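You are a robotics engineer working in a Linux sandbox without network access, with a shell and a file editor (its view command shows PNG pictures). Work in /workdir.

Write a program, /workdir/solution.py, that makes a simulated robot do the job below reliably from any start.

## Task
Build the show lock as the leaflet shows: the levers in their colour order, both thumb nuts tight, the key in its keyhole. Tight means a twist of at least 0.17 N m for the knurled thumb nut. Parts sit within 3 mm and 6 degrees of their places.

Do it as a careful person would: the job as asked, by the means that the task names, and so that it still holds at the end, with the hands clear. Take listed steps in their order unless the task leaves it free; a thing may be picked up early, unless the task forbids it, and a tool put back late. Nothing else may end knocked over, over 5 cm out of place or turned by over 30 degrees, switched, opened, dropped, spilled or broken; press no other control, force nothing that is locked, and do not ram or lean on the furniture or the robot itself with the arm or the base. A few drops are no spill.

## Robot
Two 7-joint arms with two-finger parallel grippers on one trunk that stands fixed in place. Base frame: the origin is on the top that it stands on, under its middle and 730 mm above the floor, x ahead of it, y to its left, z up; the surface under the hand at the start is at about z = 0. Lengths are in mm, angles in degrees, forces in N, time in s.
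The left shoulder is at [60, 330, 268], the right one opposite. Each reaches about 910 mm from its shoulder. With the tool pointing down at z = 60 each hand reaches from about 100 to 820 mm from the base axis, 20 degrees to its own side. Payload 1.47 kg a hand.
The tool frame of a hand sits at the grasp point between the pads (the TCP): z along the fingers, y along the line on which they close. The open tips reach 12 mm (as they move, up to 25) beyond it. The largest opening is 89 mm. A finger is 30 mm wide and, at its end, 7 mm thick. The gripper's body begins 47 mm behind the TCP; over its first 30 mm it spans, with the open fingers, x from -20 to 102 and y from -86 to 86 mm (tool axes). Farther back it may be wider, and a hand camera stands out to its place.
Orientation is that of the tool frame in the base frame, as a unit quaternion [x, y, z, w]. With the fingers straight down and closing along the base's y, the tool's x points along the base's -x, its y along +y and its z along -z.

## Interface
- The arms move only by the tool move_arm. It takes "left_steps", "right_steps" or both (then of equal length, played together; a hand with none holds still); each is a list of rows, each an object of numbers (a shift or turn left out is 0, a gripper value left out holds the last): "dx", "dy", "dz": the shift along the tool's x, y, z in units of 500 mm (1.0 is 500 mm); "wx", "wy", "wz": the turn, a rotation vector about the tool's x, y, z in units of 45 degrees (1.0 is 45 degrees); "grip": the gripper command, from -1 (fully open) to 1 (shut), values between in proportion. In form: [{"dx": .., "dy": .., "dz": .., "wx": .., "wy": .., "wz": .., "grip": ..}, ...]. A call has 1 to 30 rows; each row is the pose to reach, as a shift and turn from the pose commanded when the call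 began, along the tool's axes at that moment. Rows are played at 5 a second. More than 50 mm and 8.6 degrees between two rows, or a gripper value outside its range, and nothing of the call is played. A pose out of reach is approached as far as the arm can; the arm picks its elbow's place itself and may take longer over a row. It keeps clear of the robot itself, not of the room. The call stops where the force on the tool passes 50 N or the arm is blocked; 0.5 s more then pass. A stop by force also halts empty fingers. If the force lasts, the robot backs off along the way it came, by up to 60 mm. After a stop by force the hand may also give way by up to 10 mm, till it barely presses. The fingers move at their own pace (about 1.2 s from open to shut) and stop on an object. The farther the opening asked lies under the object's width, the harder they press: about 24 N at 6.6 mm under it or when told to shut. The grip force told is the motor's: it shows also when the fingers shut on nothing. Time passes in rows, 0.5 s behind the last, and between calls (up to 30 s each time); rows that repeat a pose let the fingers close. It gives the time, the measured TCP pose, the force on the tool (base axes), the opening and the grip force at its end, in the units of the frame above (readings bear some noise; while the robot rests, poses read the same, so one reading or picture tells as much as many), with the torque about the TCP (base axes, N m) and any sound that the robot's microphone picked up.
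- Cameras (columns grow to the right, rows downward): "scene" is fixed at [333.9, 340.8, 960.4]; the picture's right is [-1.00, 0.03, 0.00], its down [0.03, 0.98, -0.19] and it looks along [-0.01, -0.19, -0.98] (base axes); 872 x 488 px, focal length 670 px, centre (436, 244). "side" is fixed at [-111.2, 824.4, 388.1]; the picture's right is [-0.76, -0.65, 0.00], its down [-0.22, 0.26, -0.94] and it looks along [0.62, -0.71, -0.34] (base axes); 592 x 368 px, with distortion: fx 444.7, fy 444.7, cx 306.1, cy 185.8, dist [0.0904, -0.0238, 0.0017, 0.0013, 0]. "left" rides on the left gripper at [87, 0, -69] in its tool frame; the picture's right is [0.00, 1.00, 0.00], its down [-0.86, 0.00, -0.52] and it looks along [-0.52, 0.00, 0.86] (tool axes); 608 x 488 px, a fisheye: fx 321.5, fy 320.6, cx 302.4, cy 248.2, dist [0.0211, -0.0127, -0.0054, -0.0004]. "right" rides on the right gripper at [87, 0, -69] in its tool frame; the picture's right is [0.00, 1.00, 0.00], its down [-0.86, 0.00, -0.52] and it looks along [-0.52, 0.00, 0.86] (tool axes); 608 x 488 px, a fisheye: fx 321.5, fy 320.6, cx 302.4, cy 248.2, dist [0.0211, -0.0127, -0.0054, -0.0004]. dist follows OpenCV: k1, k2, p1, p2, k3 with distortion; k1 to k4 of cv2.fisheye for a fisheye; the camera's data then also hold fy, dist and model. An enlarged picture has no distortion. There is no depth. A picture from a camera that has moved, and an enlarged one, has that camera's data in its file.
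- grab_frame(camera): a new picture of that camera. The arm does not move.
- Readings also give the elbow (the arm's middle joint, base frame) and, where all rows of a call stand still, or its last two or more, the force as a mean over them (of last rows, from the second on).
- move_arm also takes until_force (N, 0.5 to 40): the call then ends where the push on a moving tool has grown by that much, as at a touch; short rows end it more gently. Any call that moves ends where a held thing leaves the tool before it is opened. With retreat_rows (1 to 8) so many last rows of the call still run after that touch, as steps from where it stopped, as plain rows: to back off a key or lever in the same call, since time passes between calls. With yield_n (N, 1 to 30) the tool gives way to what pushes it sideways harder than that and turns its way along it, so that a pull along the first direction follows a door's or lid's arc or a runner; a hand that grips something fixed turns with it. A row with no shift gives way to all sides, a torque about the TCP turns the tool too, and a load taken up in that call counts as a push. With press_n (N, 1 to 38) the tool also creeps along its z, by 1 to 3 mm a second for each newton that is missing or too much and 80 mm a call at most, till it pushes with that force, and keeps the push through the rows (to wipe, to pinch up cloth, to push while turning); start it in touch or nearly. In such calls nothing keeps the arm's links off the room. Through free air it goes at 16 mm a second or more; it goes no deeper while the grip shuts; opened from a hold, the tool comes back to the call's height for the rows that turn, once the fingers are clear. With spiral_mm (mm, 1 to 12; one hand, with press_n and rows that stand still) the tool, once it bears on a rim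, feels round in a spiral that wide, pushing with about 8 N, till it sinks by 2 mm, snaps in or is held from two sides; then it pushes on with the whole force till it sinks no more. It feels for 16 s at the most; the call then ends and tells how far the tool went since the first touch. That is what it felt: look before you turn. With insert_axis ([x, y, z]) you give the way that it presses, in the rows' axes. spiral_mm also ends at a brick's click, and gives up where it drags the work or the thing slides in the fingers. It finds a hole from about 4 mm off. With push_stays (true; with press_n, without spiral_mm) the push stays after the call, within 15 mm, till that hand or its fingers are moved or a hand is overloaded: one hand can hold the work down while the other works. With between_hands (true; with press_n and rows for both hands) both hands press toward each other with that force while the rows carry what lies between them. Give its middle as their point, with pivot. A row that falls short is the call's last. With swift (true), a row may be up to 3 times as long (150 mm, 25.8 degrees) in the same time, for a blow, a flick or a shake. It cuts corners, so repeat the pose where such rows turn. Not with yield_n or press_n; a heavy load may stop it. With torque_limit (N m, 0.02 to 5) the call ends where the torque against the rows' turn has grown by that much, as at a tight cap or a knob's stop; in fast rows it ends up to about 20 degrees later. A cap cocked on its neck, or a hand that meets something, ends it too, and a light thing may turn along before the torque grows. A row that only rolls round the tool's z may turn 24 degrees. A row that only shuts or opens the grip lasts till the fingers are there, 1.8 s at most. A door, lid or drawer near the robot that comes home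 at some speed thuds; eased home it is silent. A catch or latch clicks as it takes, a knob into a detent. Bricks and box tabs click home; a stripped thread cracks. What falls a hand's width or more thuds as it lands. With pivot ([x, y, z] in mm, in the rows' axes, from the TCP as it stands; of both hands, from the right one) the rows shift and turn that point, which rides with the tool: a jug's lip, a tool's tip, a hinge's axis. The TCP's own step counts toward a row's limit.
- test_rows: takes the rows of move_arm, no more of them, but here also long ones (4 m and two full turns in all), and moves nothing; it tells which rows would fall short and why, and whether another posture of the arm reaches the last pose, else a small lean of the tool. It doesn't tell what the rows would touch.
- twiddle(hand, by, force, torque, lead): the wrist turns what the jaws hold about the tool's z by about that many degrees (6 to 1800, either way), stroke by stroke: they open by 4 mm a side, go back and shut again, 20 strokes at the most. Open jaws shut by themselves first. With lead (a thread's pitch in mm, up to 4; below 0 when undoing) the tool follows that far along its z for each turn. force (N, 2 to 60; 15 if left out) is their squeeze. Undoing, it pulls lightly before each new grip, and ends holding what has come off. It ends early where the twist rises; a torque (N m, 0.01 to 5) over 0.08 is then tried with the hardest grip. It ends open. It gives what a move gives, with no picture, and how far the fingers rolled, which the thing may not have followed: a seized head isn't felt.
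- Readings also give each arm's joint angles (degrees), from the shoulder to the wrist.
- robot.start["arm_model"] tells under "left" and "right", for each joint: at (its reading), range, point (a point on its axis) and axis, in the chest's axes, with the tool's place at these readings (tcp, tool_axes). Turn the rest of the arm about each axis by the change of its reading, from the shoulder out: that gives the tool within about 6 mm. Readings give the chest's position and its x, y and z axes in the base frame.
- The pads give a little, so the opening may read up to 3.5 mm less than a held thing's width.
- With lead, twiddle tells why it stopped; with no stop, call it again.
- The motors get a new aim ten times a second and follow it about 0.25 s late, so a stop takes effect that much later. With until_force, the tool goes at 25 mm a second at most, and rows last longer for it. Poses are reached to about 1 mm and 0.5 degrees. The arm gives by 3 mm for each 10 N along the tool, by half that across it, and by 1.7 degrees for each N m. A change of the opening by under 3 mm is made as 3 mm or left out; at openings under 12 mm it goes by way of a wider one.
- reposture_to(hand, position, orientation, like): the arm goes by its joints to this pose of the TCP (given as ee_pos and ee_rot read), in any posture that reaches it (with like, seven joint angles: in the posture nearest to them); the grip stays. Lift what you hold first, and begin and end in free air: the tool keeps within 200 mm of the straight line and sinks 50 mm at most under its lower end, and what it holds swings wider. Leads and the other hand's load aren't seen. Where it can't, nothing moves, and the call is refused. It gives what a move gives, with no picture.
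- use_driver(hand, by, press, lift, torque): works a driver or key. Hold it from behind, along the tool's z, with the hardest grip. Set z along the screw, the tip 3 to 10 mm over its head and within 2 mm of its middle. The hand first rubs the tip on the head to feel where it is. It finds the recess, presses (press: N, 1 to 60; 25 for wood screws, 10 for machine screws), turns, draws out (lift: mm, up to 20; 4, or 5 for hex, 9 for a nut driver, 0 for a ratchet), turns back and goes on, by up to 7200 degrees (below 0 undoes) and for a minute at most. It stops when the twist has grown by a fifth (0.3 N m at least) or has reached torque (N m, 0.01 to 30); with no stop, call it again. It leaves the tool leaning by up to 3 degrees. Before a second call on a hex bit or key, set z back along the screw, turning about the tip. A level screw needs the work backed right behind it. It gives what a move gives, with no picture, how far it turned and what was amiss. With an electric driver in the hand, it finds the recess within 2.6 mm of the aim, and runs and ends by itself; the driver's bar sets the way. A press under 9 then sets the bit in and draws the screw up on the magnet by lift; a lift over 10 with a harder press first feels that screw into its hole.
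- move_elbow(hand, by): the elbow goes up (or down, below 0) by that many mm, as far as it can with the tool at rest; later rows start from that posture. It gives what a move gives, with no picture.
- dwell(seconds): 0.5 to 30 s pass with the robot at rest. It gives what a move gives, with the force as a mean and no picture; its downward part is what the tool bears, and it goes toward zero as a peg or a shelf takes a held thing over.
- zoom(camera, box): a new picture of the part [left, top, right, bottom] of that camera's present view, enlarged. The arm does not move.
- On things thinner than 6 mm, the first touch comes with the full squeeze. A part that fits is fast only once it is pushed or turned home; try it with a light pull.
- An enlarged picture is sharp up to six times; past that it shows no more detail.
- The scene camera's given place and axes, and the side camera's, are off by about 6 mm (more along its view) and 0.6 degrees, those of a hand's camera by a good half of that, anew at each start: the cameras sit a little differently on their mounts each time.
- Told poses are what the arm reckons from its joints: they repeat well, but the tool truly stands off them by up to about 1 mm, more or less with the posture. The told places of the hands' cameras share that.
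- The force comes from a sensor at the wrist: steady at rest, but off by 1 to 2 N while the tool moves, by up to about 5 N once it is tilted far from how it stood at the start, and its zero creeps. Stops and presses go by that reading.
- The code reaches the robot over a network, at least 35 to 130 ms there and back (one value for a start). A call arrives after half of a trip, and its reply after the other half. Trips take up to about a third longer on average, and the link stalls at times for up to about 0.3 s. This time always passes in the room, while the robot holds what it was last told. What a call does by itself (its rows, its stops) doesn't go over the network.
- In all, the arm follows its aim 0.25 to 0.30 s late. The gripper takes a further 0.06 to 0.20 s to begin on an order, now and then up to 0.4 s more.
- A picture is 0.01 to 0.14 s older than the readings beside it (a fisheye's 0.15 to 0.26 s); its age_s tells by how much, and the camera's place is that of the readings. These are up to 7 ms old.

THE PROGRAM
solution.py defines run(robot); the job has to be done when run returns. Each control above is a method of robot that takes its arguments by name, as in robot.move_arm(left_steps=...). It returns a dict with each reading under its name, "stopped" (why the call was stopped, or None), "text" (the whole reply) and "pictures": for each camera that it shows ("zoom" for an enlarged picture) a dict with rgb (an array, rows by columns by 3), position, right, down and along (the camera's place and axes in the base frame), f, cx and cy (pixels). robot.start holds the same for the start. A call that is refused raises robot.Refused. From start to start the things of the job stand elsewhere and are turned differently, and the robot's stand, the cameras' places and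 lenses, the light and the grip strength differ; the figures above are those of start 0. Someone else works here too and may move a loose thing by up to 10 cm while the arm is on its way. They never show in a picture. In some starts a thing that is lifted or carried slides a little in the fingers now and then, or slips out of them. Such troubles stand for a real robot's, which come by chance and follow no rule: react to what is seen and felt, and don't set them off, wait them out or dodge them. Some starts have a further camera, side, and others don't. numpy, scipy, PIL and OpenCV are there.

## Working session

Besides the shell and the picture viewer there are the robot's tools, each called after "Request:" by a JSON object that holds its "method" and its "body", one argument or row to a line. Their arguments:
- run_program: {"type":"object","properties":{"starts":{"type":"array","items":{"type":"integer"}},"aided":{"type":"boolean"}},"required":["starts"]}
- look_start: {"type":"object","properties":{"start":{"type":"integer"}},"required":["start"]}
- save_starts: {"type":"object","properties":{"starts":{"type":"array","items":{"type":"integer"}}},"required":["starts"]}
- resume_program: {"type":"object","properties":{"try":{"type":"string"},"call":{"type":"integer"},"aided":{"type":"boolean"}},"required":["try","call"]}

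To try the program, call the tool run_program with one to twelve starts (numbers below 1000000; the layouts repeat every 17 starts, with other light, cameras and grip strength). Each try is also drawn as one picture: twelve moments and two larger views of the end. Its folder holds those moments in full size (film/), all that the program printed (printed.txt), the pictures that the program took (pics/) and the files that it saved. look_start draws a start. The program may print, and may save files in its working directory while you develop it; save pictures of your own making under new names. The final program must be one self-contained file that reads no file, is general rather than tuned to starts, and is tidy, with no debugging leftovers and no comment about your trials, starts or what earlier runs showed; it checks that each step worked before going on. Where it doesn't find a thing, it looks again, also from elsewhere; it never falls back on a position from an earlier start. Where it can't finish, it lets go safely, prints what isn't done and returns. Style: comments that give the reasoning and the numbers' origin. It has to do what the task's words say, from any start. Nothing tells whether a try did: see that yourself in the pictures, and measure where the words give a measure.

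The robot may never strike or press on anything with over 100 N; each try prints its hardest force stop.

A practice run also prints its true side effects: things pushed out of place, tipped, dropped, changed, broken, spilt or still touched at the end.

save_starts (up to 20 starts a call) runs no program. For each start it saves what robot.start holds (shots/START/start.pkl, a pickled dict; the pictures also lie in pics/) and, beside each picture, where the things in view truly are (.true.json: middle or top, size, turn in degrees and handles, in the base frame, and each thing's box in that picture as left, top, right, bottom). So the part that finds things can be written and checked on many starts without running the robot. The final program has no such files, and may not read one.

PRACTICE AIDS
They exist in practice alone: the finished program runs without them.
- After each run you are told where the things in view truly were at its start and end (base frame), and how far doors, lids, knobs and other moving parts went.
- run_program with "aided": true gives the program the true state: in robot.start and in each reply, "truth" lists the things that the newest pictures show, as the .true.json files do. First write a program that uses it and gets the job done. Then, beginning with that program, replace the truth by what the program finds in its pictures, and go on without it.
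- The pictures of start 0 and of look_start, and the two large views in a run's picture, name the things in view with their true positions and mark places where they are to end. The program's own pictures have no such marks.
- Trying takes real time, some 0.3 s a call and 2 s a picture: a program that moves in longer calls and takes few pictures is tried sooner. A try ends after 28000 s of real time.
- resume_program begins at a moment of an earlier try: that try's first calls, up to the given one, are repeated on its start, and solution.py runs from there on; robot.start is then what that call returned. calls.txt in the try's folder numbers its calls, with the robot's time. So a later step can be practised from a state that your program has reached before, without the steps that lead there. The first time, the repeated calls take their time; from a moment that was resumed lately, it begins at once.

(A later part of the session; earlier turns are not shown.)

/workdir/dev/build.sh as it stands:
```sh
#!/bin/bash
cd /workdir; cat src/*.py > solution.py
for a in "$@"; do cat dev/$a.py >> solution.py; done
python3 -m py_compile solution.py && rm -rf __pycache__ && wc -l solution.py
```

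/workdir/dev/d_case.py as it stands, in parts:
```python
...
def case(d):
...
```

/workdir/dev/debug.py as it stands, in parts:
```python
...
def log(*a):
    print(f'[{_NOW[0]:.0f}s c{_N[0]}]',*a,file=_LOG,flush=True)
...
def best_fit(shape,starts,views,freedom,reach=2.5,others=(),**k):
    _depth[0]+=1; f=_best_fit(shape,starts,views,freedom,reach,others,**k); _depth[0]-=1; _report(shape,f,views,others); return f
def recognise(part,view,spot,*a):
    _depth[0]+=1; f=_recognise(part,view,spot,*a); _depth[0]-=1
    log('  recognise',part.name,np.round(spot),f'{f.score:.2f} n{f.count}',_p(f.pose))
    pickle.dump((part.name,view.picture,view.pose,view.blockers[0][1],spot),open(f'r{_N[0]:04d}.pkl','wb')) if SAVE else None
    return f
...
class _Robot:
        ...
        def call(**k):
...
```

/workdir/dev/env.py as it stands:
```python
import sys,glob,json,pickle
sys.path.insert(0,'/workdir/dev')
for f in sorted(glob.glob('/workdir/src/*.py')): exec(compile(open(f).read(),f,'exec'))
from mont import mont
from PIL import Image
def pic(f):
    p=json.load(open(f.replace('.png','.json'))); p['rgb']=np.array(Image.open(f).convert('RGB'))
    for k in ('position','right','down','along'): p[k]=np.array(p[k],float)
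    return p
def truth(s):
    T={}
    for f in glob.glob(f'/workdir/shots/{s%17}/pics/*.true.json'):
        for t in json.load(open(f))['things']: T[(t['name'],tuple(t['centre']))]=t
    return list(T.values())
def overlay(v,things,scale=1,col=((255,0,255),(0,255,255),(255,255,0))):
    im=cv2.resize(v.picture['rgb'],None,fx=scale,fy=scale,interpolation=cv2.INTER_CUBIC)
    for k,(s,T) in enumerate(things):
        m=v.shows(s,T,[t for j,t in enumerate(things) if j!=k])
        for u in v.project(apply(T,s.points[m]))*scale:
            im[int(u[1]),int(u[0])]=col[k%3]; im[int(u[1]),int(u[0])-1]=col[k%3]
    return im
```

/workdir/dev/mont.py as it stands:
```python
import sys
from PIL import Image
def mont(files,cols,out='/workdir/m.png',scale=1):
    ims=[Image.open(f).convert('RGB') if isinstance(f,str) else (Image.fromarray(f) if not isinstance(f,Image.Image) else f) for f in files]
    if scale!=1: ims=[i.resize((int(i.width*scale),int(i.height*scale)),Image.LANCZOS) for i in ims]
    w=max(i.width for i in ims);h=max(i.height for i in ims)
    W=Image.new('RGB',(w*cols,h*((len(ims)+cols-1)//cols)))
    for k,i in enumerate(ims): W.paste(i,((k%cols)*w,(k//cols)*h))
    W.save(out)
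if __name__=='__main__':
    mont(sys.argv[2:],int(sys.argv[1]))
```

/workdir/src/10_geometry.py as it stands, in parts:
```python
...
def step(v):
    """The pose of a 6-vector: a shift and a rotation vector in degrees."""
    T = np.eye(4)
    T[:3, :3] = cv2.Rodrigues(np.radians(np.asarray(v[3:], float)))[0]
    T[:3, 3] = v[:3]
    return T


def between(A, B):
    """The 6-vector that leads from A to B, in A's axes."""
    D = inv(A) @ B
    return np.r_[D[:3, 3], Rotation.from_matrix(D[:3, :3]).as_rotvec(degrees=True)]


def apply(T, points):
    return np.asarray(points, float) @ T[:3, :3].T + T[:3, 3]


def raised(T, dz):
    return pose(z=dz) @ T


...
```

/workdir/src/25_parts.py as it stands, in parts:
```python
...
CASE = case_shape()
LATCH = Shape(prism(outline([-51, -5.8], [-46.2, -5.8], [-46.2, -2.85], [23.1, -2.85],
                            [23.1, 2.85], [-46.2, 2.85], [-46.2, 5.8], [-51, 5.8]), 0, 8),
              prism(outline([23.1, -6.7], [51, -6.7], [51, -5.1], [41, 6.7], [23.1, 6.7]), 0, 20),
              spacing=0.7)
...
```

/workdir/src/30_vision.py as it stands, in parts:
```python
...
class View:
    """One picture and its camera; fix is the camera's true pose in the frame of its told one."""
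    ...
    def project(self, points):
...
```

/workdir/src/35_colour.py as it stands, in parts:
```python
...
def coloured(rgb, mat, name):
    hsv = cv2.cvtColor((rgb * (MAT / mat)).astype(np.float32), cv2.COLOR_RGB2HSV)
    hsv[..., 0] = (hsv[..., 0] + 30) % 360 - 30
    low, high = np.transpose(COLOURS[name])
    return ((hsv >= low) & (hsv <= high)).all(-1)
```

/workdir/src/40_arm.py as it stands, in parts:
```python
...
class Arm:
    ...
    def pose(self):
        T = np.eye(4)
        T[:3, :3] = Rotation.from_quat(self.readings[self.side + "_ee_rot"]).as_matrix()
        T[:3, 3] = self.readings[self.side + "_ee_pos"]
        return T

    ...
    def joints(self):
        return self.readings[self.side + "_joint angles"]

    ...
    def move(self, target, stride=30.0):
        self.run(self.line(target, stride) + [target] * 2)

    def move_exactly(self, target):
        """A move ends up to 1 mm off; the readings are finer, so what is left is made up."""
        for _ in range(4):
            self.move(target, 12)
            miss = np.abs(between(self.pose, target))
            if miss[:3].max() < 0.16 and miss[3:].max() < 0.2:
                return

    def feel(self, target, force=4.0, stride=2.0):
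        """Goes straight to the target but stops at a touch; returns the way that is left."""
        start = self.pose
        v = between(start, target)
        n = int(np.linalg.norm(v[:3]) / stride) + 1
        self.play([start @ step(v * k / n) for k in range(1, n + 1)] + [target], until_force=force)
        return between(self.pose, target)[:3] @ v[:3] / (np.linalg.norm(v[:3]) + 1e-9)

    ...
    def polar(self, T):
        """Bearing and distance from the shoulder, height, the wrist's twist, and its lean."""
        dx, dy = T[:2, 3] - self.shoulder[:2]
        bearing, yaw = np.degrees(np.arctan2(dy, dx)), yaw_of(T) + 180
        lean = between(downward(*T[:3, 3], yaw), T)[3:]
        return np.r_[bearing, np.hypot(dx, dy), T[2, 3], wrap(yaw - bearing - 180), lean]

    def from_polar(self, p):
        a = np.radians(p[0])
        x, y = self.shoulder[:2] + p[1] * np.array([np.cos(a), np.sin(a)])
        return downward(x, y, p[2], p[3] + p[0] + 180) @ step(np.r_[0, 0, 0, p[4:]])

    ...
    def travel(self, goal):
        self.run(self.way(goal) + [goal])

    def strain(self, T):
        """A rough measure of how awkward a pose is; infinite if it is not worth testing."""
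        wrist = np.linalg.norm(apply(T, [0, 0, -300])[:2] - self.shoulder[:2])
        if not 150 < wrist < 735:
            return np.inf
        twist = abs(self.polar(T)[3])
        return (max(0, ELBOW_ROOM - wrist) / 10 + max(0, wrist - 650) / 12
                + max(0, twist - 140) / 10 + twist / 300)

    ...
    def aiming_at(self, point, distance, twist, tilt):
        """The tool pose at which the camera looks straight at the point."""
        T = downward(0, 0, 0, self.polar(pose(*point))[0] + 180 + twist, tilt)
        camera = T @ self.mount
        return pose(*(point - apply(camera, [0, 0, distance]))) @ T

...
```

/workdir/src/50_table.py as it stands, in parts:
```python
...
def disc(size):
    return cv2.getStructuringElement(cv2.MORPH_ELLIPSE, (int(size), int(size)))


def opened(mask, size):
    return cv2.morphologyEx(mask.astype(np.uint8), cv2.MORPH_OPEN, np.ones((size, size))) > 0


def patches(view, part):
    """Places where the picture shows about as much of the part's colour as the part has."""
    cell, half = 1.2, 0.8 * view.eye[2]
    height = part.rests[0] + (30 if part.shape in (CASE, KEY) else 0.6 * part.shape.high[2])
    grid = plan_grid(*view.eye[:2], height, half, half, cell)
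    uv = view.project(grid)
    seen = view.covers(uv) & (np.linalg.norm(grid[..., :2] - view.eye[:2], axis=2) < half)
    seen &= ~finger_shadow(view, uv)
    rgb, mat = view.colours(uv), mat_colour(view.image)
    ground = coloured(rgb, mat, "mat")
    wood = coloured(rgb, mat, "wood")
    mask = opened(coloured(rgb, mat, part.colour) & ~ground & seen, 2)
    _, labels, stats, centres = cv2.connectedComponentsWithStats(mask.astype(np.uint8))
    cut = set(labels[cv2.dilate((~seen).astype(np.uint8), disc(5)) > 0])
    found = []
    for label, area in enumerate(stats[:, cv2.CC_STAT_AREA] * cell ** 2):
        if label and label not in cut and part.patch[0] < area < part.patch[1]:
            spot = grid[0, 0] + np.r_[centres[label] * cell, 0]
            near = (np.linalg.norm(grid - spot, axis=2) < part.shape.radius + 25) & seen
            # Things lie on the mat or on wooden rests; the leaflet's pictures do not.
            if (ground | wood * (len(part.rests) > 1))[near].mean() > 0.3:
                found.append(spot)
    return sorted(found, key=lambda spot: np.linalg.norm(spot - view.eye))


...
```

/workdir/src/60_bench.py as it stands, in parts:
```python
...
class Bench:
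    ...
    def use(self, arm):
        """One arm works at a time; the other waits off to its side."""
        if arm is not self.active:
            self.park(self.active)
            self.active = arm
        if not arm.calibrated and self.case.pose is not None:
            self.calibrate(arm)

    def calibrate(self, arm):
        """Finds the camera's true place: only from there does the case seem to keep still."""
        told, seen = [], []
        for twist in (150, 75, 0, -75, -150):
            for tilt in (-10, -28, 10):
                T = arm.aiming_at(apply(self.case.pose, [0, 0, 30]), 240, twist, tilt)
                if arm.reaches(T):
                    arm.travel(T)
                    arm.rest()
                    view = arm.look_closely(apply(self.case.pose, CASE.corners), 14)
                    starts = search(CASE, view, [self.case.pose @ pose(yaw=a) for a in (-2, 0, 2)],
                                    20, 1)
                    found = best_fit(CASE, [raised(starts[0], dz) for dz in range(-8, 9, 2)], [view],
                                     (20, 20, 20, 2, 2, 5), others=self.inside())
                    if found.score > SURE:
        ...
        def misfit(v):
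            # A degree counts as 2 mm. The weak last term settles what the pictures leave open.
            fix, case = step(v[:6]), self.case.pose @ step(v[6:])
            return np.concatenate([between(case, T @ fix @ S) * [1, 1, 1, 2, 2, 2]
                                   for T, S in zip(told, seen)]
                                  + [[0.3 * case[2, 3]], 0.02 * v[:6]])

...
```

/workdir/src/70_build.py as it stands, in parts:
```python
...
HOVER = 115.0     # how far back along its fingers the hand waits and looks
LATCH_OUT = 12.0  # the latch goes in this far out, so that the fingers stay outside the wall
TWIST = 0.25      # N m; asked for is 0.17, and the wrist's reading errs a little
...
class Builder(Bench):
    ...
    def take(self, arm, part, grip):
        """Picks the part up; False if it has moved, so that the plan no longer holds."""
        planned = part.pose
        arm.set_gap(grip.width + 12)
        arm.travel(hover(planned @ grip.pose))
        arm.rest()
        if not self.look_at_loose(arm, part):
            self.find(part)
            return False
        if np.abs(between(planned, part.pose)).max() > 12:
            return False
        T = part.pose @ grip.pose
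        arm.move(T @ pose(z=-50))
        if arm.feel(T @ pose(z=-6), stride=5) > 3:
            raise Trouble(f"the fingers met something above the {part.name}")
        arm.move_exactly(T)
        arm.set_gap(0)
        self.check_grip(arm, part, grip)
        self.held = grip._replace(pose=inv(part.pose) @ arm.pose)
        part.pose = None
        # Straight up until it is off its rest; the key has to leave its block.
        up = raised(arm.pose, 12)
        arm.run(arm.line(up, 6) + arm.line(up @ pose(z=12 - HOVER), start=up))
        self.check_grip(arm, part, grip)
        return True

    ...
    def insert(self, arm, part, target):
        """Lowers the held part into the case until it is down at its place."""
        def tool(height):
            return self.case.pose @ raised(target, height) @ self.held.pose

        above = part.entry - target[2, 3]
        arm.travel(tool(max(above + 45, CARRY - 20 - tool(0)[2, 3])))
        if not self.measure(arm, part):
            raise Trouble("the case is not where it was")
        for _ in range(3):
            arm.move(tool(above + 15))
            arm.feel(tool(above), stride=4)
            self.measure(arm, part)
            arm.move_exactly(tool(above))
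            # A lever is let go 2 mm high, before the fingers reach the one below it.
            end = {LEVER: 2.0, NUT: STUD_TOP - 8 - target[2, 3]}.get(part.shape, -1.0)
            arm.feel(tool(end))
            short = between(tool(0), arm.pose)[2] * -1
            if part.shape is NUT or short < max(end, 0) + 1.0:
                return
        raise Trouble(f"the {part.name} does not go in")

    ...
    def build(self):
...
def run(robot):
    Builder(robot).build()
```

Request:
{"method": "run_program", "body": {
  "starts": [11],
  "aided": true
}}

```text
start 11: the program ran to its end; ended at 79 s after 55 calls; force stops 0; side effects: none; picture: runs/010_start11/film.png
truly, at the start (base frame, mm): show lock case middle [355.0, 130.0, 31.0], turned 90.0 degrees; lock bolt middle [203.0, -6.0, 10.0], turned 99.0 degrees; red lock lever middle [478.0, 215.0, 20.0], turned 0.0 degrees; blue lock lever middle [478.0, 111.0, 20.0], turned 0.0 degrees; gold lock lever middle [478.0, 7.0, 20.0], turned 0.0 degrees; green lock lever middle [478.0, 163.0, 20.0], turned 0.0 degrees; purple lock lever middle [478.0, 59.0, 20.0], turned 0.0 degrees; pivot collar middle [139.0, 90.0, 21.0], turned -122.0 degrees; latch bar middle [293.0, 307.0, 10.0], turned 69.0 degrees; handle follower middle [265.0, -164.0, 16.0], turned 115.0 degrees; keyway sleeve middle [275.0, -42.0, 12.0], turned -8.0 degrees; clear lock cover middle [413.0, -75.0, 30.0], turned 50.0 degrees; show lock key middle [437.0, 320.0, 45.0], turned -119.0 degrees; knurled thumb nut middle [193.0, 110.0, 7.0], turned -60.0 degrees; knurled thumb nut middle [362.0, 257.0, 7.0], turned -20.0 degrees; key block middle [434.0, 321.0, 15.0], turned -119.0 degrees
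truly, at the end (base frame, mm): show lock case middle [355.0, 130.0, 31.0], turned 90.0 degrees; lock bolt middle [203.0, -6.0, 10.0], turned 99.0 degrees; red lock lever middle [478.0, 215.0, 20.0], turned 0.0 degrees; blue lock lever middle [478.0, 111.0, 20.0], turned 0.0 degrees; gold lock lever middle [478.0, 7.0, 20.0], turned 0.0 degrees; green lock lever middle [478.0, 163.0, 20.0], turned 0.0 degrees; purple lock lever middle [478.0, 59.0, 20.0], turned 0.0 degrees; pivot collar middle [139.0, 90.0, 21.0], turned -122.0 degrees; latch bar middle [293.0, 307.0, 10.0], turned 69.0 degrees; handle follower middle [265.0, -164.0, 16.0], turned 115.0 degrees; keyway sleeve middle [275.0, -42.0, 12.0], turned -8.0 degrees; clear lock cover middle [413.0, -75.0, 30.0], turned 50.0 degrees; show lock key middle [437.0, 320.0, 45.0], turned -119.0 degrees; knurled thumb nut middle [193.0, 110.0, 7.0], turned -60.0 degrees; knurled thumb nut middle [362.0, 257.0, 7.0], turned -20.0 degrees; lever rack middle [479.0, 111.0, 9.0], turned -90.0 degrees
```

```bash
cd /workdir && cat runs/010_start11/log.txt | cut -c1-175
```

```text
travel [ 0.1   0.3   0.    0.16 -0.32  0.16]
rest [ 0.1   0.3   0.1   0.16 -0.32  0.16]
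rest [ 0.1   0.3   0.1   0.16 -0.32  0.16]
fix [ 0.    0.4   0.1   0.24  0.24 -0.4 ]
fix [-0.2  -1.    0.01 -0.4  -0.24  0.08]
fix [-0.3   0.3   0.    0.16  0.16  0.08]
fix [-0.3   0.2   0.    0.16  0.16  0.08]
fix [-0.2   0.2  -0.1   0.16 -0.32  0.08]
[0, 0, 0, 0, 0, 0] [ 0.   -0.    0.    0.08 -0.08  0.  ] [ 0.2  -0.2   0.1  -0.08  0.24 -0.08] [18.9, -35.8, -13.1, 161.4, -9.0, 54.2, -76.4]
[0, 0, 0, 0, 0, 0] [ 0.    0.    0.   -0.08  0.08 -0.  ] [ 0.2  -0.2   0.1  -0.16  0.32 -0.08] [18.9, -35.8, -13.1, 161.4, -9.0, 54.2, -76.4]
[0.3, 0, 0, 0, 0, 0] [ 0. -0.  0. -0. -0.  0.] [ 0.2  -0.2   0.1  -0.16  0.32 -0.08] [18.9, -35.8, -13.1, 161.4, -9.0, 54.2, -76.4]
[0.3, 0, 0, 0, 0, 0] [ 0. -0.  0. -0. -0.  0.] [ 0.2  -0.2   0.1  -0.16  0.32 -0.08] [18.9, -35.8, -13.1, 161.4, -9.0, 54.2, -76.4]
[0.3, 0, 0, 0, 0, 0] [ 0. -0.  0. -0. -0.  0.] [ 0.2  -0.2   0.1  -0.16  0.32 -0.08] [18.9, -35.8, -13.1, 161.4, -9.0, 54.2, -76.4]
[0.3, 0, 0, 0, 0, 0] [ 0.8  -0.2   0.1   0.08 -0.08  0.  ] [ 1.   -0.4   0.2  -0.08  0.24 -0.08] [19.0, -35.7, -13.0, 161.3, -8.9, 54.1, -76.3]
[-0.3, 0, 0, 0, 0, 0] [-0.9   0.3   0.2  -0.08  0.08 -0.  ] [ 0.1  -0.1   0.4  -0.16  0.32 -0.08] [18.9, -35.8, -13.1, 161.4, -9.0, 54.2, -76.4]
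[-0.3, 0, 0, 0, 0, 0] [ 0.1  0.   0.  -0.  -0.   0. ] [ 0.2  -0.1   0.4  -0.16  0.32 -0.08] [18.9, -35.8, -13.1, 161.4, -9.0, 54.2, -76.4]
[-0.3, 0, 0, 0, 0, 0] [ 0. -0.  0. -0. -0.  0.] [ 0.2  -0.1   0.4  -0.16  0.32 -0.08] [18.9, -35.8, -13.1, 161.4, -9.0, 54.2, -76.4]
[0, 0.3, 0, 0, 0, 0] [ 0. -0.  0. -0. -0.  0.] [ 0.2  -0.1   0.4  -0.16  0.32 -0.08] [18.9, -35.8, -13.1, 161.4, -9.0, 54.2, -76.4]
[0, 0.3, 0, 0, 0, 0] [-0.   1.   0.2 -0.  -0.   0. ] [ 0.2   0.9   0.6  -0.16  0.32 -0.08] [18.9, -36.1, -13.1, 161.6, -9.0, 54.3, -76.3]
[0, 0.3, 0, 0, 0, 0] [ 0. -0.  0. -0. -0.  0.] [ 0.2   0.9   0.6  -0.16  0.32 -0.08] [18.9, -36.1, -13.1, 161.6, -9.0, 54.2, -76.3]
[0, 0, 0, 0, 0, 0.3] [-0.   -0.    0.1  -0.08 -0.08  0.49] [ 0.2   0.9   0.7  -0.24  0.24  0.4 ] [19.0, -36.1, -13.2, 161.5, -9.1, 54.3, -76.8]
[0, 0, 0, 0, 0, 0.3] [-0.  0.  0. -0.  0. -0.] [ 0.2   0.9   0.7  -0.24  0.24  0.4 ] [19.0, -36.1, -13.2, 161.6, -9.1, 54.3, -76.8]
[2, 0, 0, 0, 0, 0] [ 1.4  -0.31 -0.3  -0.    0.   -0.  ] [ 1.6   0.6   0.4  -0.24  0.24  0.4 ] [19.1, -36.0, -13.0, 161.5, -9.0, 54.2, -76.6]
[-2, 0, 0, 0, 0, 0] [-1.9   0.41  0.19 -0.    0.   -0.  ] [-0.3   1.    0.6  -0.24  0.24  0.4 ] [18.9, -36.1, -13.2, 161.6, -9.1, 54.2, -76.9]
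[0, 0, 10, 0, 0, 0] [ 0.06  0.36 10.2  -0.    0.   -0.  ] [-0.2   1.4  10.8  -0.24  0.24  0.4 ] [18.9, -34.9, -13.5, 162.7, -9.3, 52.0, -76.8]
[0, 0, 10, 0, 0, 0] [-0.04  0.06  9.8  -0.    0.   -0.  ] [-0.2   1.5  20.6  -0.24  0.24  0.4 ] [18.9, -33.6, -13.8, 163.7, -9.5, 49.7, -76.8]
[0, 0, -20, 0, 0, 0] [ -0.12  -0.21 -20.1    0.08   0.08   0.  ] [-0.4   1.2   0.5  -0.16  0.32  0.4 ] [18.9, -36.2, -13.2, 161.6, -9.2, 54.2, -76.8]
travel [ 0.79 -0.14  0.   -0.09 -0.13 -0.3 ]
rest [ 0.79 -0.14  0.1  -0.09 -0.13 -0.3 ]
rest [ 0.79 -0.14  0.1  -0.09 -0.13 -0.3 ]
fix [-0.14 -0.48 -0.1  -0.09 -0.13  0.15]
fix [-0.14 -0.48 -0.1  -0.09 -0.13  0.15]
fix [-0.49  0.78 -0.1   0.36 -0.05 -0.3 ]
fix [ 0.44 -0.05 -0.3  -0.17  0.32  0.17]
fix [-0.28 -0.1   0.7  -0.09 -0.13  0.15]
[0, 0, 0, 0, 0, 0] [ 0.   -0.   -0.1  -0.02  0.11 -0.  ] [ 0.28  0.1  -0.8   0.07  0.25 -0.15] [9.9, -3.5, 16.8, 140.0, 1.2, 43.3, 45.9]
[0, 0, 0, 0, 0, 0] [ 0.09  0.03  0.    0.   -0.   -0.  ] [ 0.38  0.14 -0.8   0.07  0.25 -0.15] [9.9, -3.5, 16.8, 140.0, 1.2, 43.3, 45.9]
[0.3, 0, 0, 0, 0, 0] [-0.09 -0.03 -0.    0.02 -0.11  0.  ] [ 0.28  0.1  -0.8   0.09  0.13 -0.15] [9.9, -3.5, 16.8, 140.0, 1.2, 43.3, 45.9]
[0.3, 0, 0, 0, 0, 0] [ 0.09  0.03  0.   -0.02  0.11 -0.  ] [ 0.38  0.14 -0.8   0.07  0.25 -0.15] [9.9, -3.5, 16.8, 140.0, 1.2, 43.3, 45.9]
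[0.3, 0, 0, 0, 0, 0] [-0.09 -0.03 -0.    0.   -0.   -0.  ] [ 0.28  0.1  -0.8   0.07  0.25 -0.15] [9.9, -3.5, 16.8, 140.0, 1.2, 43.3, 45.9]
[0.3, 0, 0, 0, 0, 0] [ 0.87  0.53  0.    0.   -0.   -0.  ] [ 1.15  0.63 -0.8   0.07  0.25 -0.15] [9.8, -3.3, 16.7, 139.8, 1.1, 43.3, 45.9]
[-0.3, 0, 0, 0, 0, 0] [-0.09 -0.03 -0.    0.   -0.   -0.  ] [ 1.06  0.6  -0.8   0.07  0.25 -0.15] [9.8, -3.3, 16.7, 139.8, 1.1, 43.3, 45.9]
[-0.3, 0, 0, 0, 0, 0] [-0.88 -0.22 -0.    0.   -0.   -0.  ] [ 0.18  0.38 -0.8   0.07  0.25 -0.15] [9.9, -3.5, 16.8, 140.0, 1.2, 43.3, 45.9]
[-0.3, 0, 0, 0, 0, 0] [ 0.09  0.03  0.    0.   -0.   -0.  ] [ 0.27  0.42 -0.8   0.07  0.25 -0.15] [9.9, -3.5, 16.8, 140.0, 1.2, 43.3, 45.9]
[0, 0.3, 0, 0, 0, 0] [-0.09 -0.03 -0.    0.   -0.   -0.  ] [ 0.18  0.38 -0.8   0.07  0.25 -0.15] [9.9, -3.5, 16.8, 140.0, 1.2, 43.3, 45.9]
[0, 0.3, 0, 0, 0, 0] [ 0.  0.  0.  0. -0. -0.] [ 0.18  0.38 -0.8   0.07  0.25 -0.15] [9.9, -3.5, 16.8, 140.0, 1.2, 43.3, 45.9]
[0, 0.3, 0, 0, 0, 0] [-0.06  1.04  0.4   0.   -0.   -0.  ] [ 0.12  1.43 -0.4   0.07  0.25 -0.15] [9.9, -3.3, 16.8, 139.9, 1.1, 43.3, 46.1]
[0, 0, 0, 0, 0, 0.3] [ 0.   -0.    0.    0.02 -0.11  0.45] [ 0.12  1.43 -0.4   0.09  0.13  0.3 ] [9.9, -3.3, 16.8, 139.9, 1.1, 43.3, 45.6]
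[0, 0, 0, 0, 0, 0.3] [-0.06 -0.13  0.1  -0.    0.    0.47] [ 0.06  1.3  -0.3   0.09  0.13  0.77] [10.0, -3.3, 16.8, 139.9, 1.1, 43.3, 45.1]
[2, 0, 0, 0, 0, 0] [ 2.25 -0.38 -0.39 -0.    0.    0.  ] [ 2.32  0.95 -0.7   0.09  0.13  0.77] [9.8, -3.1, 16.7, 139.7, 1.0, 43.3, 44.9]
[-2, 0, 0, 0, 0, 0] [-2.38  0.44  0.29 -0.    0.    0.  ] [-0.07  1.36 -0.4   0.09  0.13  0.77] [10.0, -3.3, 16.8, 139.9, 1.1, 43.3, 45.1]
[0, 0, 10, 0, 0, 0] [ 0.36 -0.17 10.   -0.    0.    0.  ] [0.32 1.18 9.6  0.09 0.13 0.77] [9.9, -2.0, 16.8, 140.5, 0.6, 41.5, 45.4]
[0, 0, 10, 0, 0, 0] [-0.4   0.2   9.7  -0.02  0.11 -0.  ] [-0.07  1.36 19.3   0.07  0.25  0.77] [9.9, -0.7, 16.9, 141.0, 0.0, 39.6, 45.9]
[0, 0, -20, 0, 0, 0] [  0.1   -0.97 -19.6    0.02  -0.11   0.  ] [-0.04  0.41 -0.3   0.09  0.13  0.77] [9.9, -3.4, 16.7, 140.0, 1.2, 43.2, 45.0]
```

```bash
cd /workdir
python3 - <<'E'
import re
def sub(f,a,b,n=1):
    s=open(f).read(); assert a in s,(f,a[:50]); open(f,'w').write(s.replace(a,b) if n==0 else s.replace(a,b,n))
f='src/40_arm.py'
s=open(f).read(); a=s.index('    def move_exactly'); b=s.index('    def feel')
s=s[:a]+'''    def settle(self, target):
        """The motors' aim comes in steps of 1 mm and 0.46 degrees; this finds the nearest."""
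        if np.abs(between(self.pose, target)).max() > 2:
            self.move(target, 12)
        for _ in range(4):
            shift, turn = (target - self.pose)[:3, 3], between(self.pose, target)[3:]
            shift *= np.abs(shift) > 0.55
            turn *= np.abs(turn) > 0.33
            if not shift.any() and not turn.any():
                return
            self.run([pose(*shift) @ self.pose @ step(np.r_[0, 0, 0, turn])] * 3)

'''+s[b:]
s=s.replace('''    def strain(self, T):''','''    def unwind(self):
        """Long ways can wind the shoulder's joints against each other, toward their stops."""
        if abs(self.joints[2]) > 70:
            bearing, _, _, twist = self.polar(self.pose)[:4]
            twist = np.clip(twist, -120, 120)
            T = self.from_polar([bearing, 370, 300, twist, 0, 0, 0])
            self.travel(T)
            self.call("reposture_to", hand=self.side, position=T[:3, 3].tolist(),
                      orientation=Rotation.from_matrix(T[:3, :3]).as_quat().tolist(),
                      like=[float(-self.sign * bearing), -20, 0, 120, 0, 75,
                            float(self.sign * twist)])

    def strain(self, T):''')
open(f,'w').write(s)
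f='src/60_bench.py'
sub(f,'''        for twist in (150, 75, 0, -75, -150):
            for tilt in (-10, -28, 10):
                T = arm.aiming_at(apply(self.case.pose, [0, 0, 30]), 240, twist, tilt)
''','''        # Were the case always in mid-picture, its turn could not be told from the camera's.
        for twist, dx, dy in ((140, 50, 0), (70, 0, 50), (0, 50, -50), (-70, 0, -50), (-140, 50, 50)):
            for tilt, side in ((-10, 1), (-10, -1), (-28, 1), (10, -1)):
                spot = self.case.pose[:3, 3] + [side * dx, side * dy, 30]
                T = arm.aiming_at(spot, 250, twist, tilt)
''')
sub(f,'''            # A degree counts as 2 mm. The weak last term settles what the pictures leave open.''','''            # A degree counts as 2 mm. The last terms: the case stands on the table, and the
            # camera is within some 4 mm and 0.4 degrees of its told place.''')
sub(f,"+ [[0.3 * case[2, 3]], 0.02 * v[:6]])","+ [[0.3 * case[2, 3]], 0.04 * v[:3], 0.4 * v[3:6]])")
sub(f,'''            self.active = arm
        if not''','''            self.active = arm
        arm.unwind()
        if not''')
f='src/50_table.py'
sub(f,'''    mask = opened(coloured(rgb, mat, part.colour) & ~ground & seen, 2)
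    _, labels, stats, centres = cv2.connectedComponentsWithStats(mask.astype(np.uint8))
''','''    mask = opened(coloured(rgb, mat, part.colour) & ~ground & seen, 2).astype(np.uint8)
    mask = cv2.morphologyEx(mask, cv2.MORPH_CLOSE, disc(7 if part.shape is LATCH else 3))
    _, labels, stats, centres = cv2.connectedComponentsWithStats(mask)
''')
sub(f,'''    for label, area in enumerate(stats[:, cv2.CC_STAT_AREA] * cell ** 2):
        if label and label not in cut and part.patch[0] < area < part.patch[1]:
''','''    for label, (_, _, width, depth, count) in enumerate(stats):
        compact = max(width, depth) * cell < 2 * part.shape.radius + part.shape.high[2] + 4
        if label not in cut and compact and part.patch[0] < count * cell ** 2 < part.patch[1]:
''')
f='src/70_build.py'
sub(f,'move_exactly','settle',0)
sub(f,'LATCH_OUT = 12.0','LATCH_OUT = 13.0')
sub(f,'''            arm.feel(tool(end))
            short = between(tool(0), arm.pose)[2] * -1
''','''            arm.feel(raised(arm.pose, (tool(end) - arm.pose)[2, 3]))
            short = (arm.pose - tool(0))[2, 3]
''')
sub('dev/debug.py','move_exactly','settle')
E
dev/build.sh debug; python3 dev/t_patch.py
```

```text
1351 solution.py
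1 case 2/0 | latch 2/0 | bolt 2/3 | sleev 1/3 | follo 1/3 | red l 3/1 | blue  3/0 | gold  3/0 | green 2/0 | purpl 3/0 | colla 1/4 | cover 2/5 | nut 3/1 | key 2/0
6 case 2/0 | latch 2/0 | bolt 2/1 | sleev 2/1 | follo 1/8 | red l 3/0 | blue  3/0 | gold  2/0 | green 3/0 | purpl 3/0 | colla 1/4 | cover 1/1 | nut 7/1 | key 3/0
9 case 1/0 | latch 2/1 | bolt 1/0 | sleev 0/1 | follo 1/7 | red l 4/0 | blue  1/0 | gold  0/0 | green 3/0 | purpl 0/0 | colla 1/7 | cover 1/6 | nut 6/1 | key 0/4
15 case 1/0 | latch 4/1 | bolt 1/0 | sleev 0/1 | follo 0/3 | red l 3/0 | blue  3/0 | gold  0/0 | green 4/0 | purpl 1/0 | colla 1/7 | cover 1/1 | nut 3/0 | key 3/0
18 case 1/0 | latch 3/3 | bolt 2/1 | sleev 2/3 | follo 2/3 | red l 4/1 | blue  4/0 | gold  1/1 | green 3/0 | purpl 2/0 | colla 3/5 | cover 3/6 | nut 2/2 | key 2/0
30 case 1/0 | latch 2/3 | bolt 3/2 | sleev 1/1 | follo 1/8 | red l 2/1 | blue  1/0 | gold  2/0 | green 1/0 | purpl 2/0 | colla 2/9 | cover 1/4 | nut 8/1 | key 0/2
```

Request:
{"method": "run_program", "body": {
  "starts": [11],
  "aided": true
}}

```text
start 11: the program ran to its end; ended at 243 s after 179 calls; force stops 0; side effects: ll curtain is still touched; picture: runs/011_start11/film.png
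truly, at the start (base frame, mm): show lock case middle [355.0, 130.0, 31.0], turned 90.0 degrees; lock bolt middle [203.0, -6.0, 10.0], turned 99.0 degrees; red lock lever middle [478.0, 215.0, 20.0], turned 0.0 degrees; blue lock lever middle [478.0, 111.0, 20.0], turned 0.0 degrees; gold lock lever middle [478.0, 7.0, 20.0], turned 0.0 degrees; green lock lever middle [478.0, 163.0, 20.0], turned 0.0 degrees; purple lock lever middle [478.0, 59.0, 20.0], turned 0.0 degrees; pivot collar middle [139.0, 90.0, 21.0], turned -122.0 degrees; latch bar middle [293.0, 307.0, 10.0], turned 69.0 degrees; handle follower middle [265.0, -164.0, 16.0], turned 115.0 degrees; keyway sleeve middle [275.0, -42.0, 12.0], turned -8.0 degrees; clear lock cover middle [413.0, -75.0, 30.0], turned 50.0 degrees; show lock key middle [437.0, 320.0, 45.0], turned -119.0 degrees; knurled thumb nut middle [193.0, 110.0, 7.0], turned -60.0 degrees; knurled thumb nut middle [362.0, 257.0, 7.0], turned -20.0 degrees; key block middle [434.0, 321.0, 15.0], turned -119.0 degrees
truly, at the end (base frame, mm): show lock case middle [355.0, 130.0, 31.0], turned 90.0 degrees; lock bolt middle [353.0, 151.0, 33.0], turned 90.0 degrees; red lock lever middle [478.0, 215.0, 20.0], turned 0.0 degrees; blue lock lever middle [478.0, 111.0, 20.0], turned 0.0 degrees; gold lock lever middle [478.0, 7.0, 20.0], turned 0.0 degrees; green lock lever middle [478.0, 163.0, 20.0], turned 0.0 degrees; purple lock lever middle [478.0, 59.0, 20.0], turned 0.0 degrees; pivot collar middle [139.0, 90.0, 21.0], turned -122.0 degrees; latch bar middle [322.0, 155.0, 33.0], turned 89.0 degrees; handle follower middle [265.0, -164.0, 16.0], turned 115.0 degrees; keyway sleeve middle [383.0, 132.0, 37.0], turned 90.0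 degrees; clear lock cover middle [413.0, -75.0, 30.0], turned 50.0 degrees; show lock key middle [437.0, 320.0, 45.0], turned -119.0 degrees; knurled thumb nut middle [193.0, 110.0, 7.0], turned -60.0 degrees; knurled thumb nut middle [362.0, 257.0, 7.0], turned -20.0 degrees; lever rack middle [479.0, 111.0, 9.0], turned -90.0 degrees
latch bar left [ 0.45  0.3  -0.09  0.03  0.07 -0.87]
bolt left [-0.78 -0.23 -0.85  0.66 -0.67 -0.3 ]
n
    Builder(robot).build()
    ~~~~~~~~~~~~~~~~~~~~^^
  File "solution.py", line 1280, in build
    self.install(part)
    ~~~~~~~~~~~~^^^^^^
  File "solution.py", line 1258, in install
    self.insert(arm, part, target)
    ~~~~~~~~~~~^^^^^^^^^^^^^^^^^^^
  File "solution.py", line 1225, in insert
    raise Trouble(f"the {part.name} does not go in")
<run_path>.Trouble: the sleeve does not go in

real 216 s, cpu 21
```

```bash
cd /workdir && cat > dev/lg.sh <<'E'
#!/bin/bash
# usage: lg.sh rundir [from-pattern] 
sed -n "/${2:-.}/,\$p" /workdir/runs/$1/log.txt | grep -v "^ \|^Trace\|recognise.* 0\.[0-4]" | sed 's/ elbow.*//' | cut -c1-${3:-150}
E
chmod +x dev/lg.sh; grep calibrate runs/011_start11/log.txt; dev/lg.sh 011_start11 "plan ===" | head -90
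```

```text
[37s c26] calibrate left fix [ 5.75  0.14  5.76 -0.21 -0.44 -0.06] case (355.0,130.8,0.1 y89.9 l0.1)
[96s c80] plan === latch bar (292.5,307.4,-0.3 y69.4 l0.1) left pick [   4.  248.   28. -115.   -0.    0.    0.] place [-24. 288.  51. -66.]
[109s c83] travel left [   4.  249.  143. -114.] J [ 39. -53. -44. 164. -37.  66. -84.]
[110s c85]   fit LATCH 0.96 n343 (292.8,307.4,-0.4 y69.4 l0.1)
[114s c87] feel left 0.49 off [ 0.34  0.32  0.48 -0.15 -0.22  0.25] F [-0.1, 0.2, 0.6]
[116s c88] settle [ 0.26  0.36 -0.42  0.03  0.33 -0.32]
[123s c91] travel left [-24. 287. 146. -66.] J [ 53. -34. -29. 159. -20.  54. -50.]
[124s c93]   fit LATCH 0.75 n310 (322.5,168.9,117.5 y89.9 l0.1)
[124s c93] look_at_held latch bar change [ 0.26 -0.64  0.21 -0.09 -0.05  0.05] gap 14.0
[124s c94]   fit CASE 0.98 n729 (355.5,130.3,-0.1 y90.0 l0.3)
[128s c96] feel left -0.70 off [-0.21  0.07 -0.7  -0.37 -0.17 -0.03] F [0.2, 0.1, -0.3]
[129s c98]   fit LATCH 0.79 n312 (322.4,167.9,49.2 y89.9 l1.0)
[129s c98] look_at_held latch bar change [ 0.11  0.4  -0.14  0.31 -0.05 -0.  ] gap 14.0
[129s c99]   fit CASE 0.85 n590 (355.1,130.3,-0.1 y89.8 l0.1)
[132s c102] settle [ 0.44 -0.32 -0.25 -0.06 -0.1   0.16]
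[136s c103]    move_arm {'until_force': 4.0} | left joints allow a turn about the tool's z of: [150.0, -250.0] stopped in row 15 (left hand): the forc
[136s c103] feel left 0.95 off [-0.   -0.2   0.95  0.08 -0.08 -0.  ] F [0.2, 0.1, 1.0]
[146s c108] feel left -0.37 off [-0.53  0.66 -0.38  0.09  0.2   0.3 ] F [0.2, -0.1, 0.7]
[148s c109] settle [-0.53 -0.34 -0.18  0.09  0.04  0.3 ]
[150s c110] feel left -0.04 off [-0.03  0.33  0.61  0.09  0.04 -0.19] F [0.0, 0.0, 0.6]
[155s c114]   fit CASE 0.97 n627 (355.2,130.3,-0.1 y89.8 l0.1)
[155s c115]   fit LATCH 0.94 n319 (321.9,155.9,22.5 y88.9 l0.1)
[155s c117] plan === bolt (203.7,-5.9,-0.1 y99.4 l0.2) left pick [-65. 330.  32.  75.   0.  -0.   0.] place [-26. 325.  54.  25.]
[163s c119] travel left [-65. 330. 147.  75.] J [ 50. -22.  15. 152.   7.  49.  69.]
[164s c121]   fit BOLT 0.89 n476 (203.6,-5.7,-1.1 y99.4 l0.4)
[169s c123] feel left 0.34 off [-0.34 -0.04  0.35  0.08 -0.14  0.14] F [0.1, -0.1, 0.5]
[170s c124] settle [-0.14 -0.24  0.25 -0.15 -0.16  0.03]
[178s c127] travel left [-26. 326. 144.  26.] J [ 35. -22.  -9. 153.  -5.  49.  29.]
[180s c129]   fit BOLT 0.85 n411 (353.9,152.1,112.8 y90.0 l1.0)
[180s c129] look_at_held bolt change [ 0.63 -0.3  -0.01 -0.2  -0.66 -0.02] gap 37.8
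[180s c130]   fit CASE 0.91 n1015 (355.5,131.1,-0.0 y89.8 l0.4)
[183s c132] feel left -0.46 off [ 0.84  0.1  -0.42 -0.29 -0.08 -0.08] F [0.0, -0.2, -0.7]
[184s c134]   fit BOLT 0.88 n411 (352.7,152.7,49.9 y89.8 l0.3)
[184s c134] look_at_held bolt change [ 0.03 -0.16 -0.32 -0.17 -0.12 -0.06] gap 37.8
[184s c135]   fit CASE 0.92 n812 (355.4,130.9,0.1 y89.9 l0.1)
[186s c136] settle [-0.37  0.03  0.18 -0.29 -0.18 -0.04]
[189s c137] feel left 0.68 off [-0.11 -0.09  0.68  0.23 -0.   -0.11] F [0.0, -0.2, 0.4]
[194s c141]   fit CASE 0.82 n1130 (355.4,131.2,-0.1 y89.8 l0.3)
[194s c142]   fit BOLT 0.96 n416 (353.6,152.1,21.8 y89.5 l0.8)
[194s c144] plan === sleeve (275.1,-42.0,-0.2 y-7.9 l0.2) left pick [-60. 427.  38. -38.   0.   0.  -0.] place [-32. 375.  61.  32.]
[202s c146] travel left [-60. 427. 154. -38.] J [ 60.  -3.  -0. 133.  -0.  49. -38.]
[203s c148]   fit SLEEVE 0.99 n264 (275.2,-41.3,-0.5 y-7.9 l0.2)
[208s c150] feel left -0.26 off [-0.75 -0.5  -0.24 -0.18  0.08  0.25] F [-0.2, -0.1, 0.8]
[209s c151] settle [ 0.03 -0.01  0.15 -0.18  0.08 -0.33]
[219s c154] travel left [-32. 374. 145.  31.] J [ 43. -12. -11. 144.  -3.  47.  34.]
[220s c156]   fit SLEEVE 0.91 n241 (381.6,133.4,106.6 y90.2 l0.5)
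[220s c156] look_at_held sleeve change [-0.09 -0.33 -0.05 -0.06  0.09 -0.5 ] gap 14.8
[220s c157]   fit CASE 0.93 n962 (355.3,130.8,-0.1 y89.9 l0.1)
[224s c159] feel left 0.14 off [-0.2  -0.01  0.13  0.   -0.26 -0.12] F [-0.1, 0.0, 0.7]
[225s c161]   fit SLEEVE 0.74 n241 (382.3,132.7,30.0 y88.4 l1.4)
[225s c161] look_at_held sleeve change [-0.98 -0.08 -0.02 -0.06  0.95  1.39] gap 14.8
[225s c162]   fit CASE 0.86 n879 (355.0,130.7,0.1 y89.8 l0.2)
[228s c164] settle [-0.17 -0.05  0.09 -0.1   0.06 -0.05]
[229s c165]    move_arm {'until_force': 4.0} | left joints allow a turn about the tool's z of: [200.0, -140.0] stopped in row 6 (left hand): the force
[229s c165] feel left 3.19 off [ 0.17 -0.29  3.19 -0.11 -0.    0.  ] F [-0.1, 0.0, 1.0]
[232s c167] feel left -0.11 off [ 0.12  0.05 -0.11  0.36  0.06 -0.06] F [0.2, -0.1, 0.7]
[233s c169]   fit SLEEVE 0.70 n244 (382.5,132.5,29.8 y90.4 l0.3)
[233s c169] look_at_held sleeve change [ 0.27 -0.17  0.19 -0.03  0.32 -0.54] gap 14.8
[233s c170]   fit CASE 0.89 n892 (355.0,130.8,-0.2 y89.8 l0.3)
[235s c171] settle [-0.29  0.12  0.13 -0.08 -0.24  0.07]
[236s c172]    move_arm {'until_force': 4.0} | left joints allow a turn about the tool's z of: [200.0, -140.0] stopped in row 5 (left hand): the force
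[236s c172] feel left 3.32 off [ 0.17 -0.09  3.32 -0.   -0.    0.  ] F [-0.1, 0.0, 1.1]
[239s c174] feel left -0.88 off [ 0.59  0.31 -0.89 -0.08 -0.13  0.07] F [0.0, 0.0, 1.0]
[240s c176]   fit SLEEVE 0.71 n245 (381.4,132.9,28.7 y90.1 l0.4)
[240s c176] look_at_held sleeve change [-0.31 -0.12  0.12  0.01  0.1  -0.25] gap 14.8
[240s c177]   fit CASE 0.87 n878 (355.2,130.9,-0.1 y89.8 l0.2)
[242s c178] settle [-0.02  0.42 -0.12 -0.13 -0.17  0.28]
[243s c179]    move_arm {'until_force': 4.0} | left joints allow a turn about the tool's z of: [200.0, -140.0] stopped in row 4 (left hand): the force
[243s c179] feel left 3.28 off [ 0.17 -0.69  3.28 -0.   -0.    0.  ] F [-0.3, -0.2, 0.8]
[243s c179] Traceback (most recent call last):
<run_path>.Trouble: the sleeve does not go in
```

```bash
cd /workdir && grep "c165\]" runs/011_start11/log.txt | head -1 | cut -c1-600; python3 - <<'E'
import sys; sys.path.insert(0,'dev')
from mont import mont
d='runs/011_start11/'
mont([d+'o0156_SLEEVE.jpg',d+'o0161_SLEEVE.jpg',d+'o0176_SLEEVE.jpg',d+'o0177_CASE.jpg',d+'o0142_BOLT.jpg',d+'o0098_LATCH.jpg'],3)
E
```

```text
[229s c165]    move_arm {'until_force': 4.0} | left joints allow a turn about the tool's z of: [200.0, -140.0] stopped in row 6 (left hand): the force on the tool changed by as much as was asked; the commanded pose now lies on the row's line, as far along as the tool got [380.2, 131.8, 63.5] F [-0.1, 0.0, 1.0] M [0.01, 0.01, 0.0] gap 14.8
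```

View /workdir/m.png

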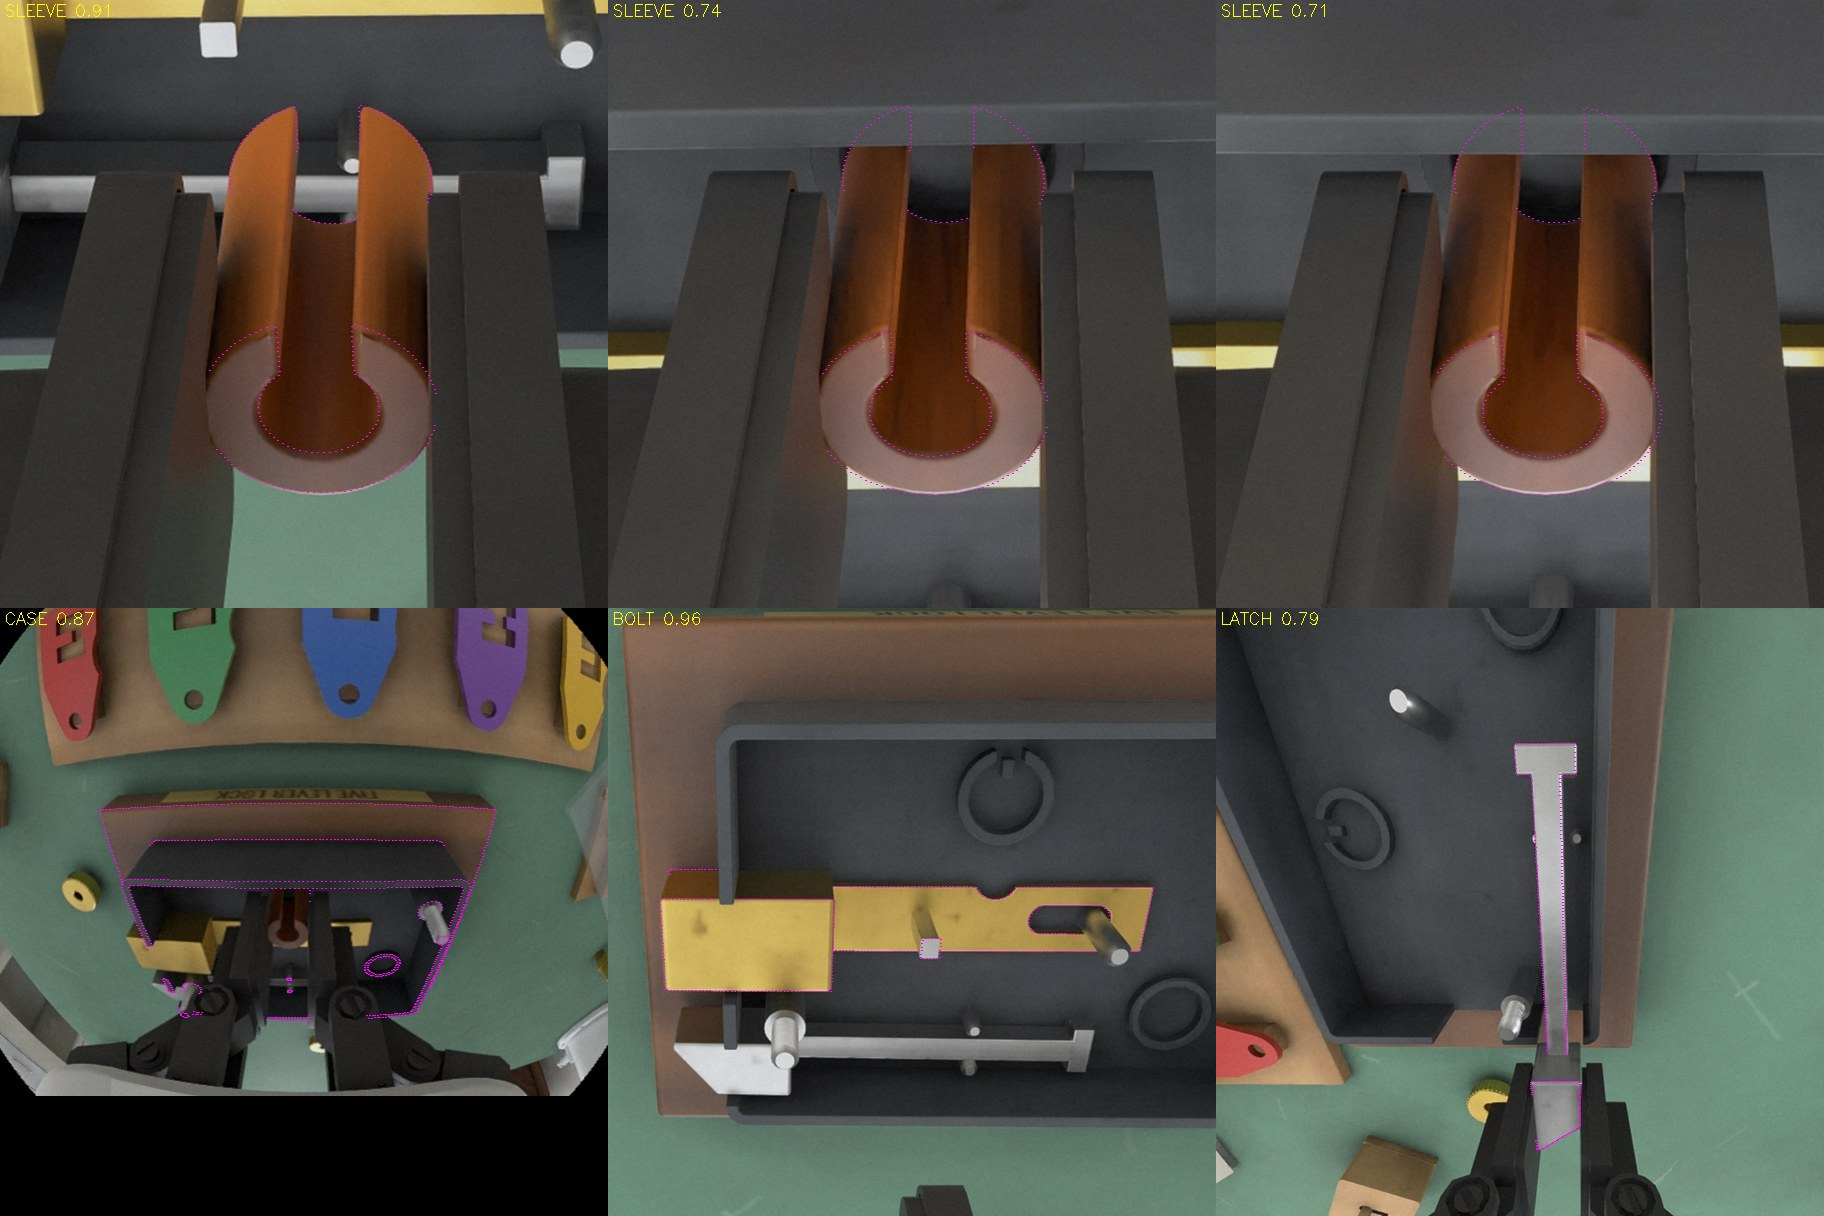

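```bash
cd /workdir && cat > dev/t_ring.py <<'E'
exec(open('/workdir/dev/env.py').read())
fix=pickle.load(open('dev/fix0.pkl','rb')); 
ims=[]
for n in ('case_top','case_17','case_107','case_197','case_-73'):
    v=View(pickle.load(open(f'runs/003_start0/{n}.pkl','rb')),fix)
    f=best_fit(CASE,[pose(297,143,z,17) for z in (-2,0,2)],[v],(5,5,5,1,1,3))
    u=v.project(apply(f.pose,[[2,-27,25]]))[0].astype(int); r=int(15*v.picture['f']/np.linalg.norm(v.eye-f.pose[:3,3]))
    c=v.picture['rgb'][u[1]-r:u[1]+r,u[0]-r:u[0]+r].astype(float); c=np.clip((c-20)*3.2,0,255).astype(np.uint8)
    ims.append(cv2.resize(c,(380,380),interpolation=cv2.INTER_CUBIC)); print(n,f.score,r)
for n in ('sleeve_1','sleeve_2'): ims.append(cv2.resize(pickle.load(open(f'runs/004_start0/{n}.pkl','rb'))['rgb'],(380,380),interpolation=cv2.INTER_AREA))
mont(ims,4)
E
python3 dev/t_ring.py
```

```text
case_top 0.9912357581069238 38
case_17 0.9484240687679083 47
case_107 0.925242718446602 47
case_197 0.9616490891658677 48
case_-73 0.9062811565304087 47
```

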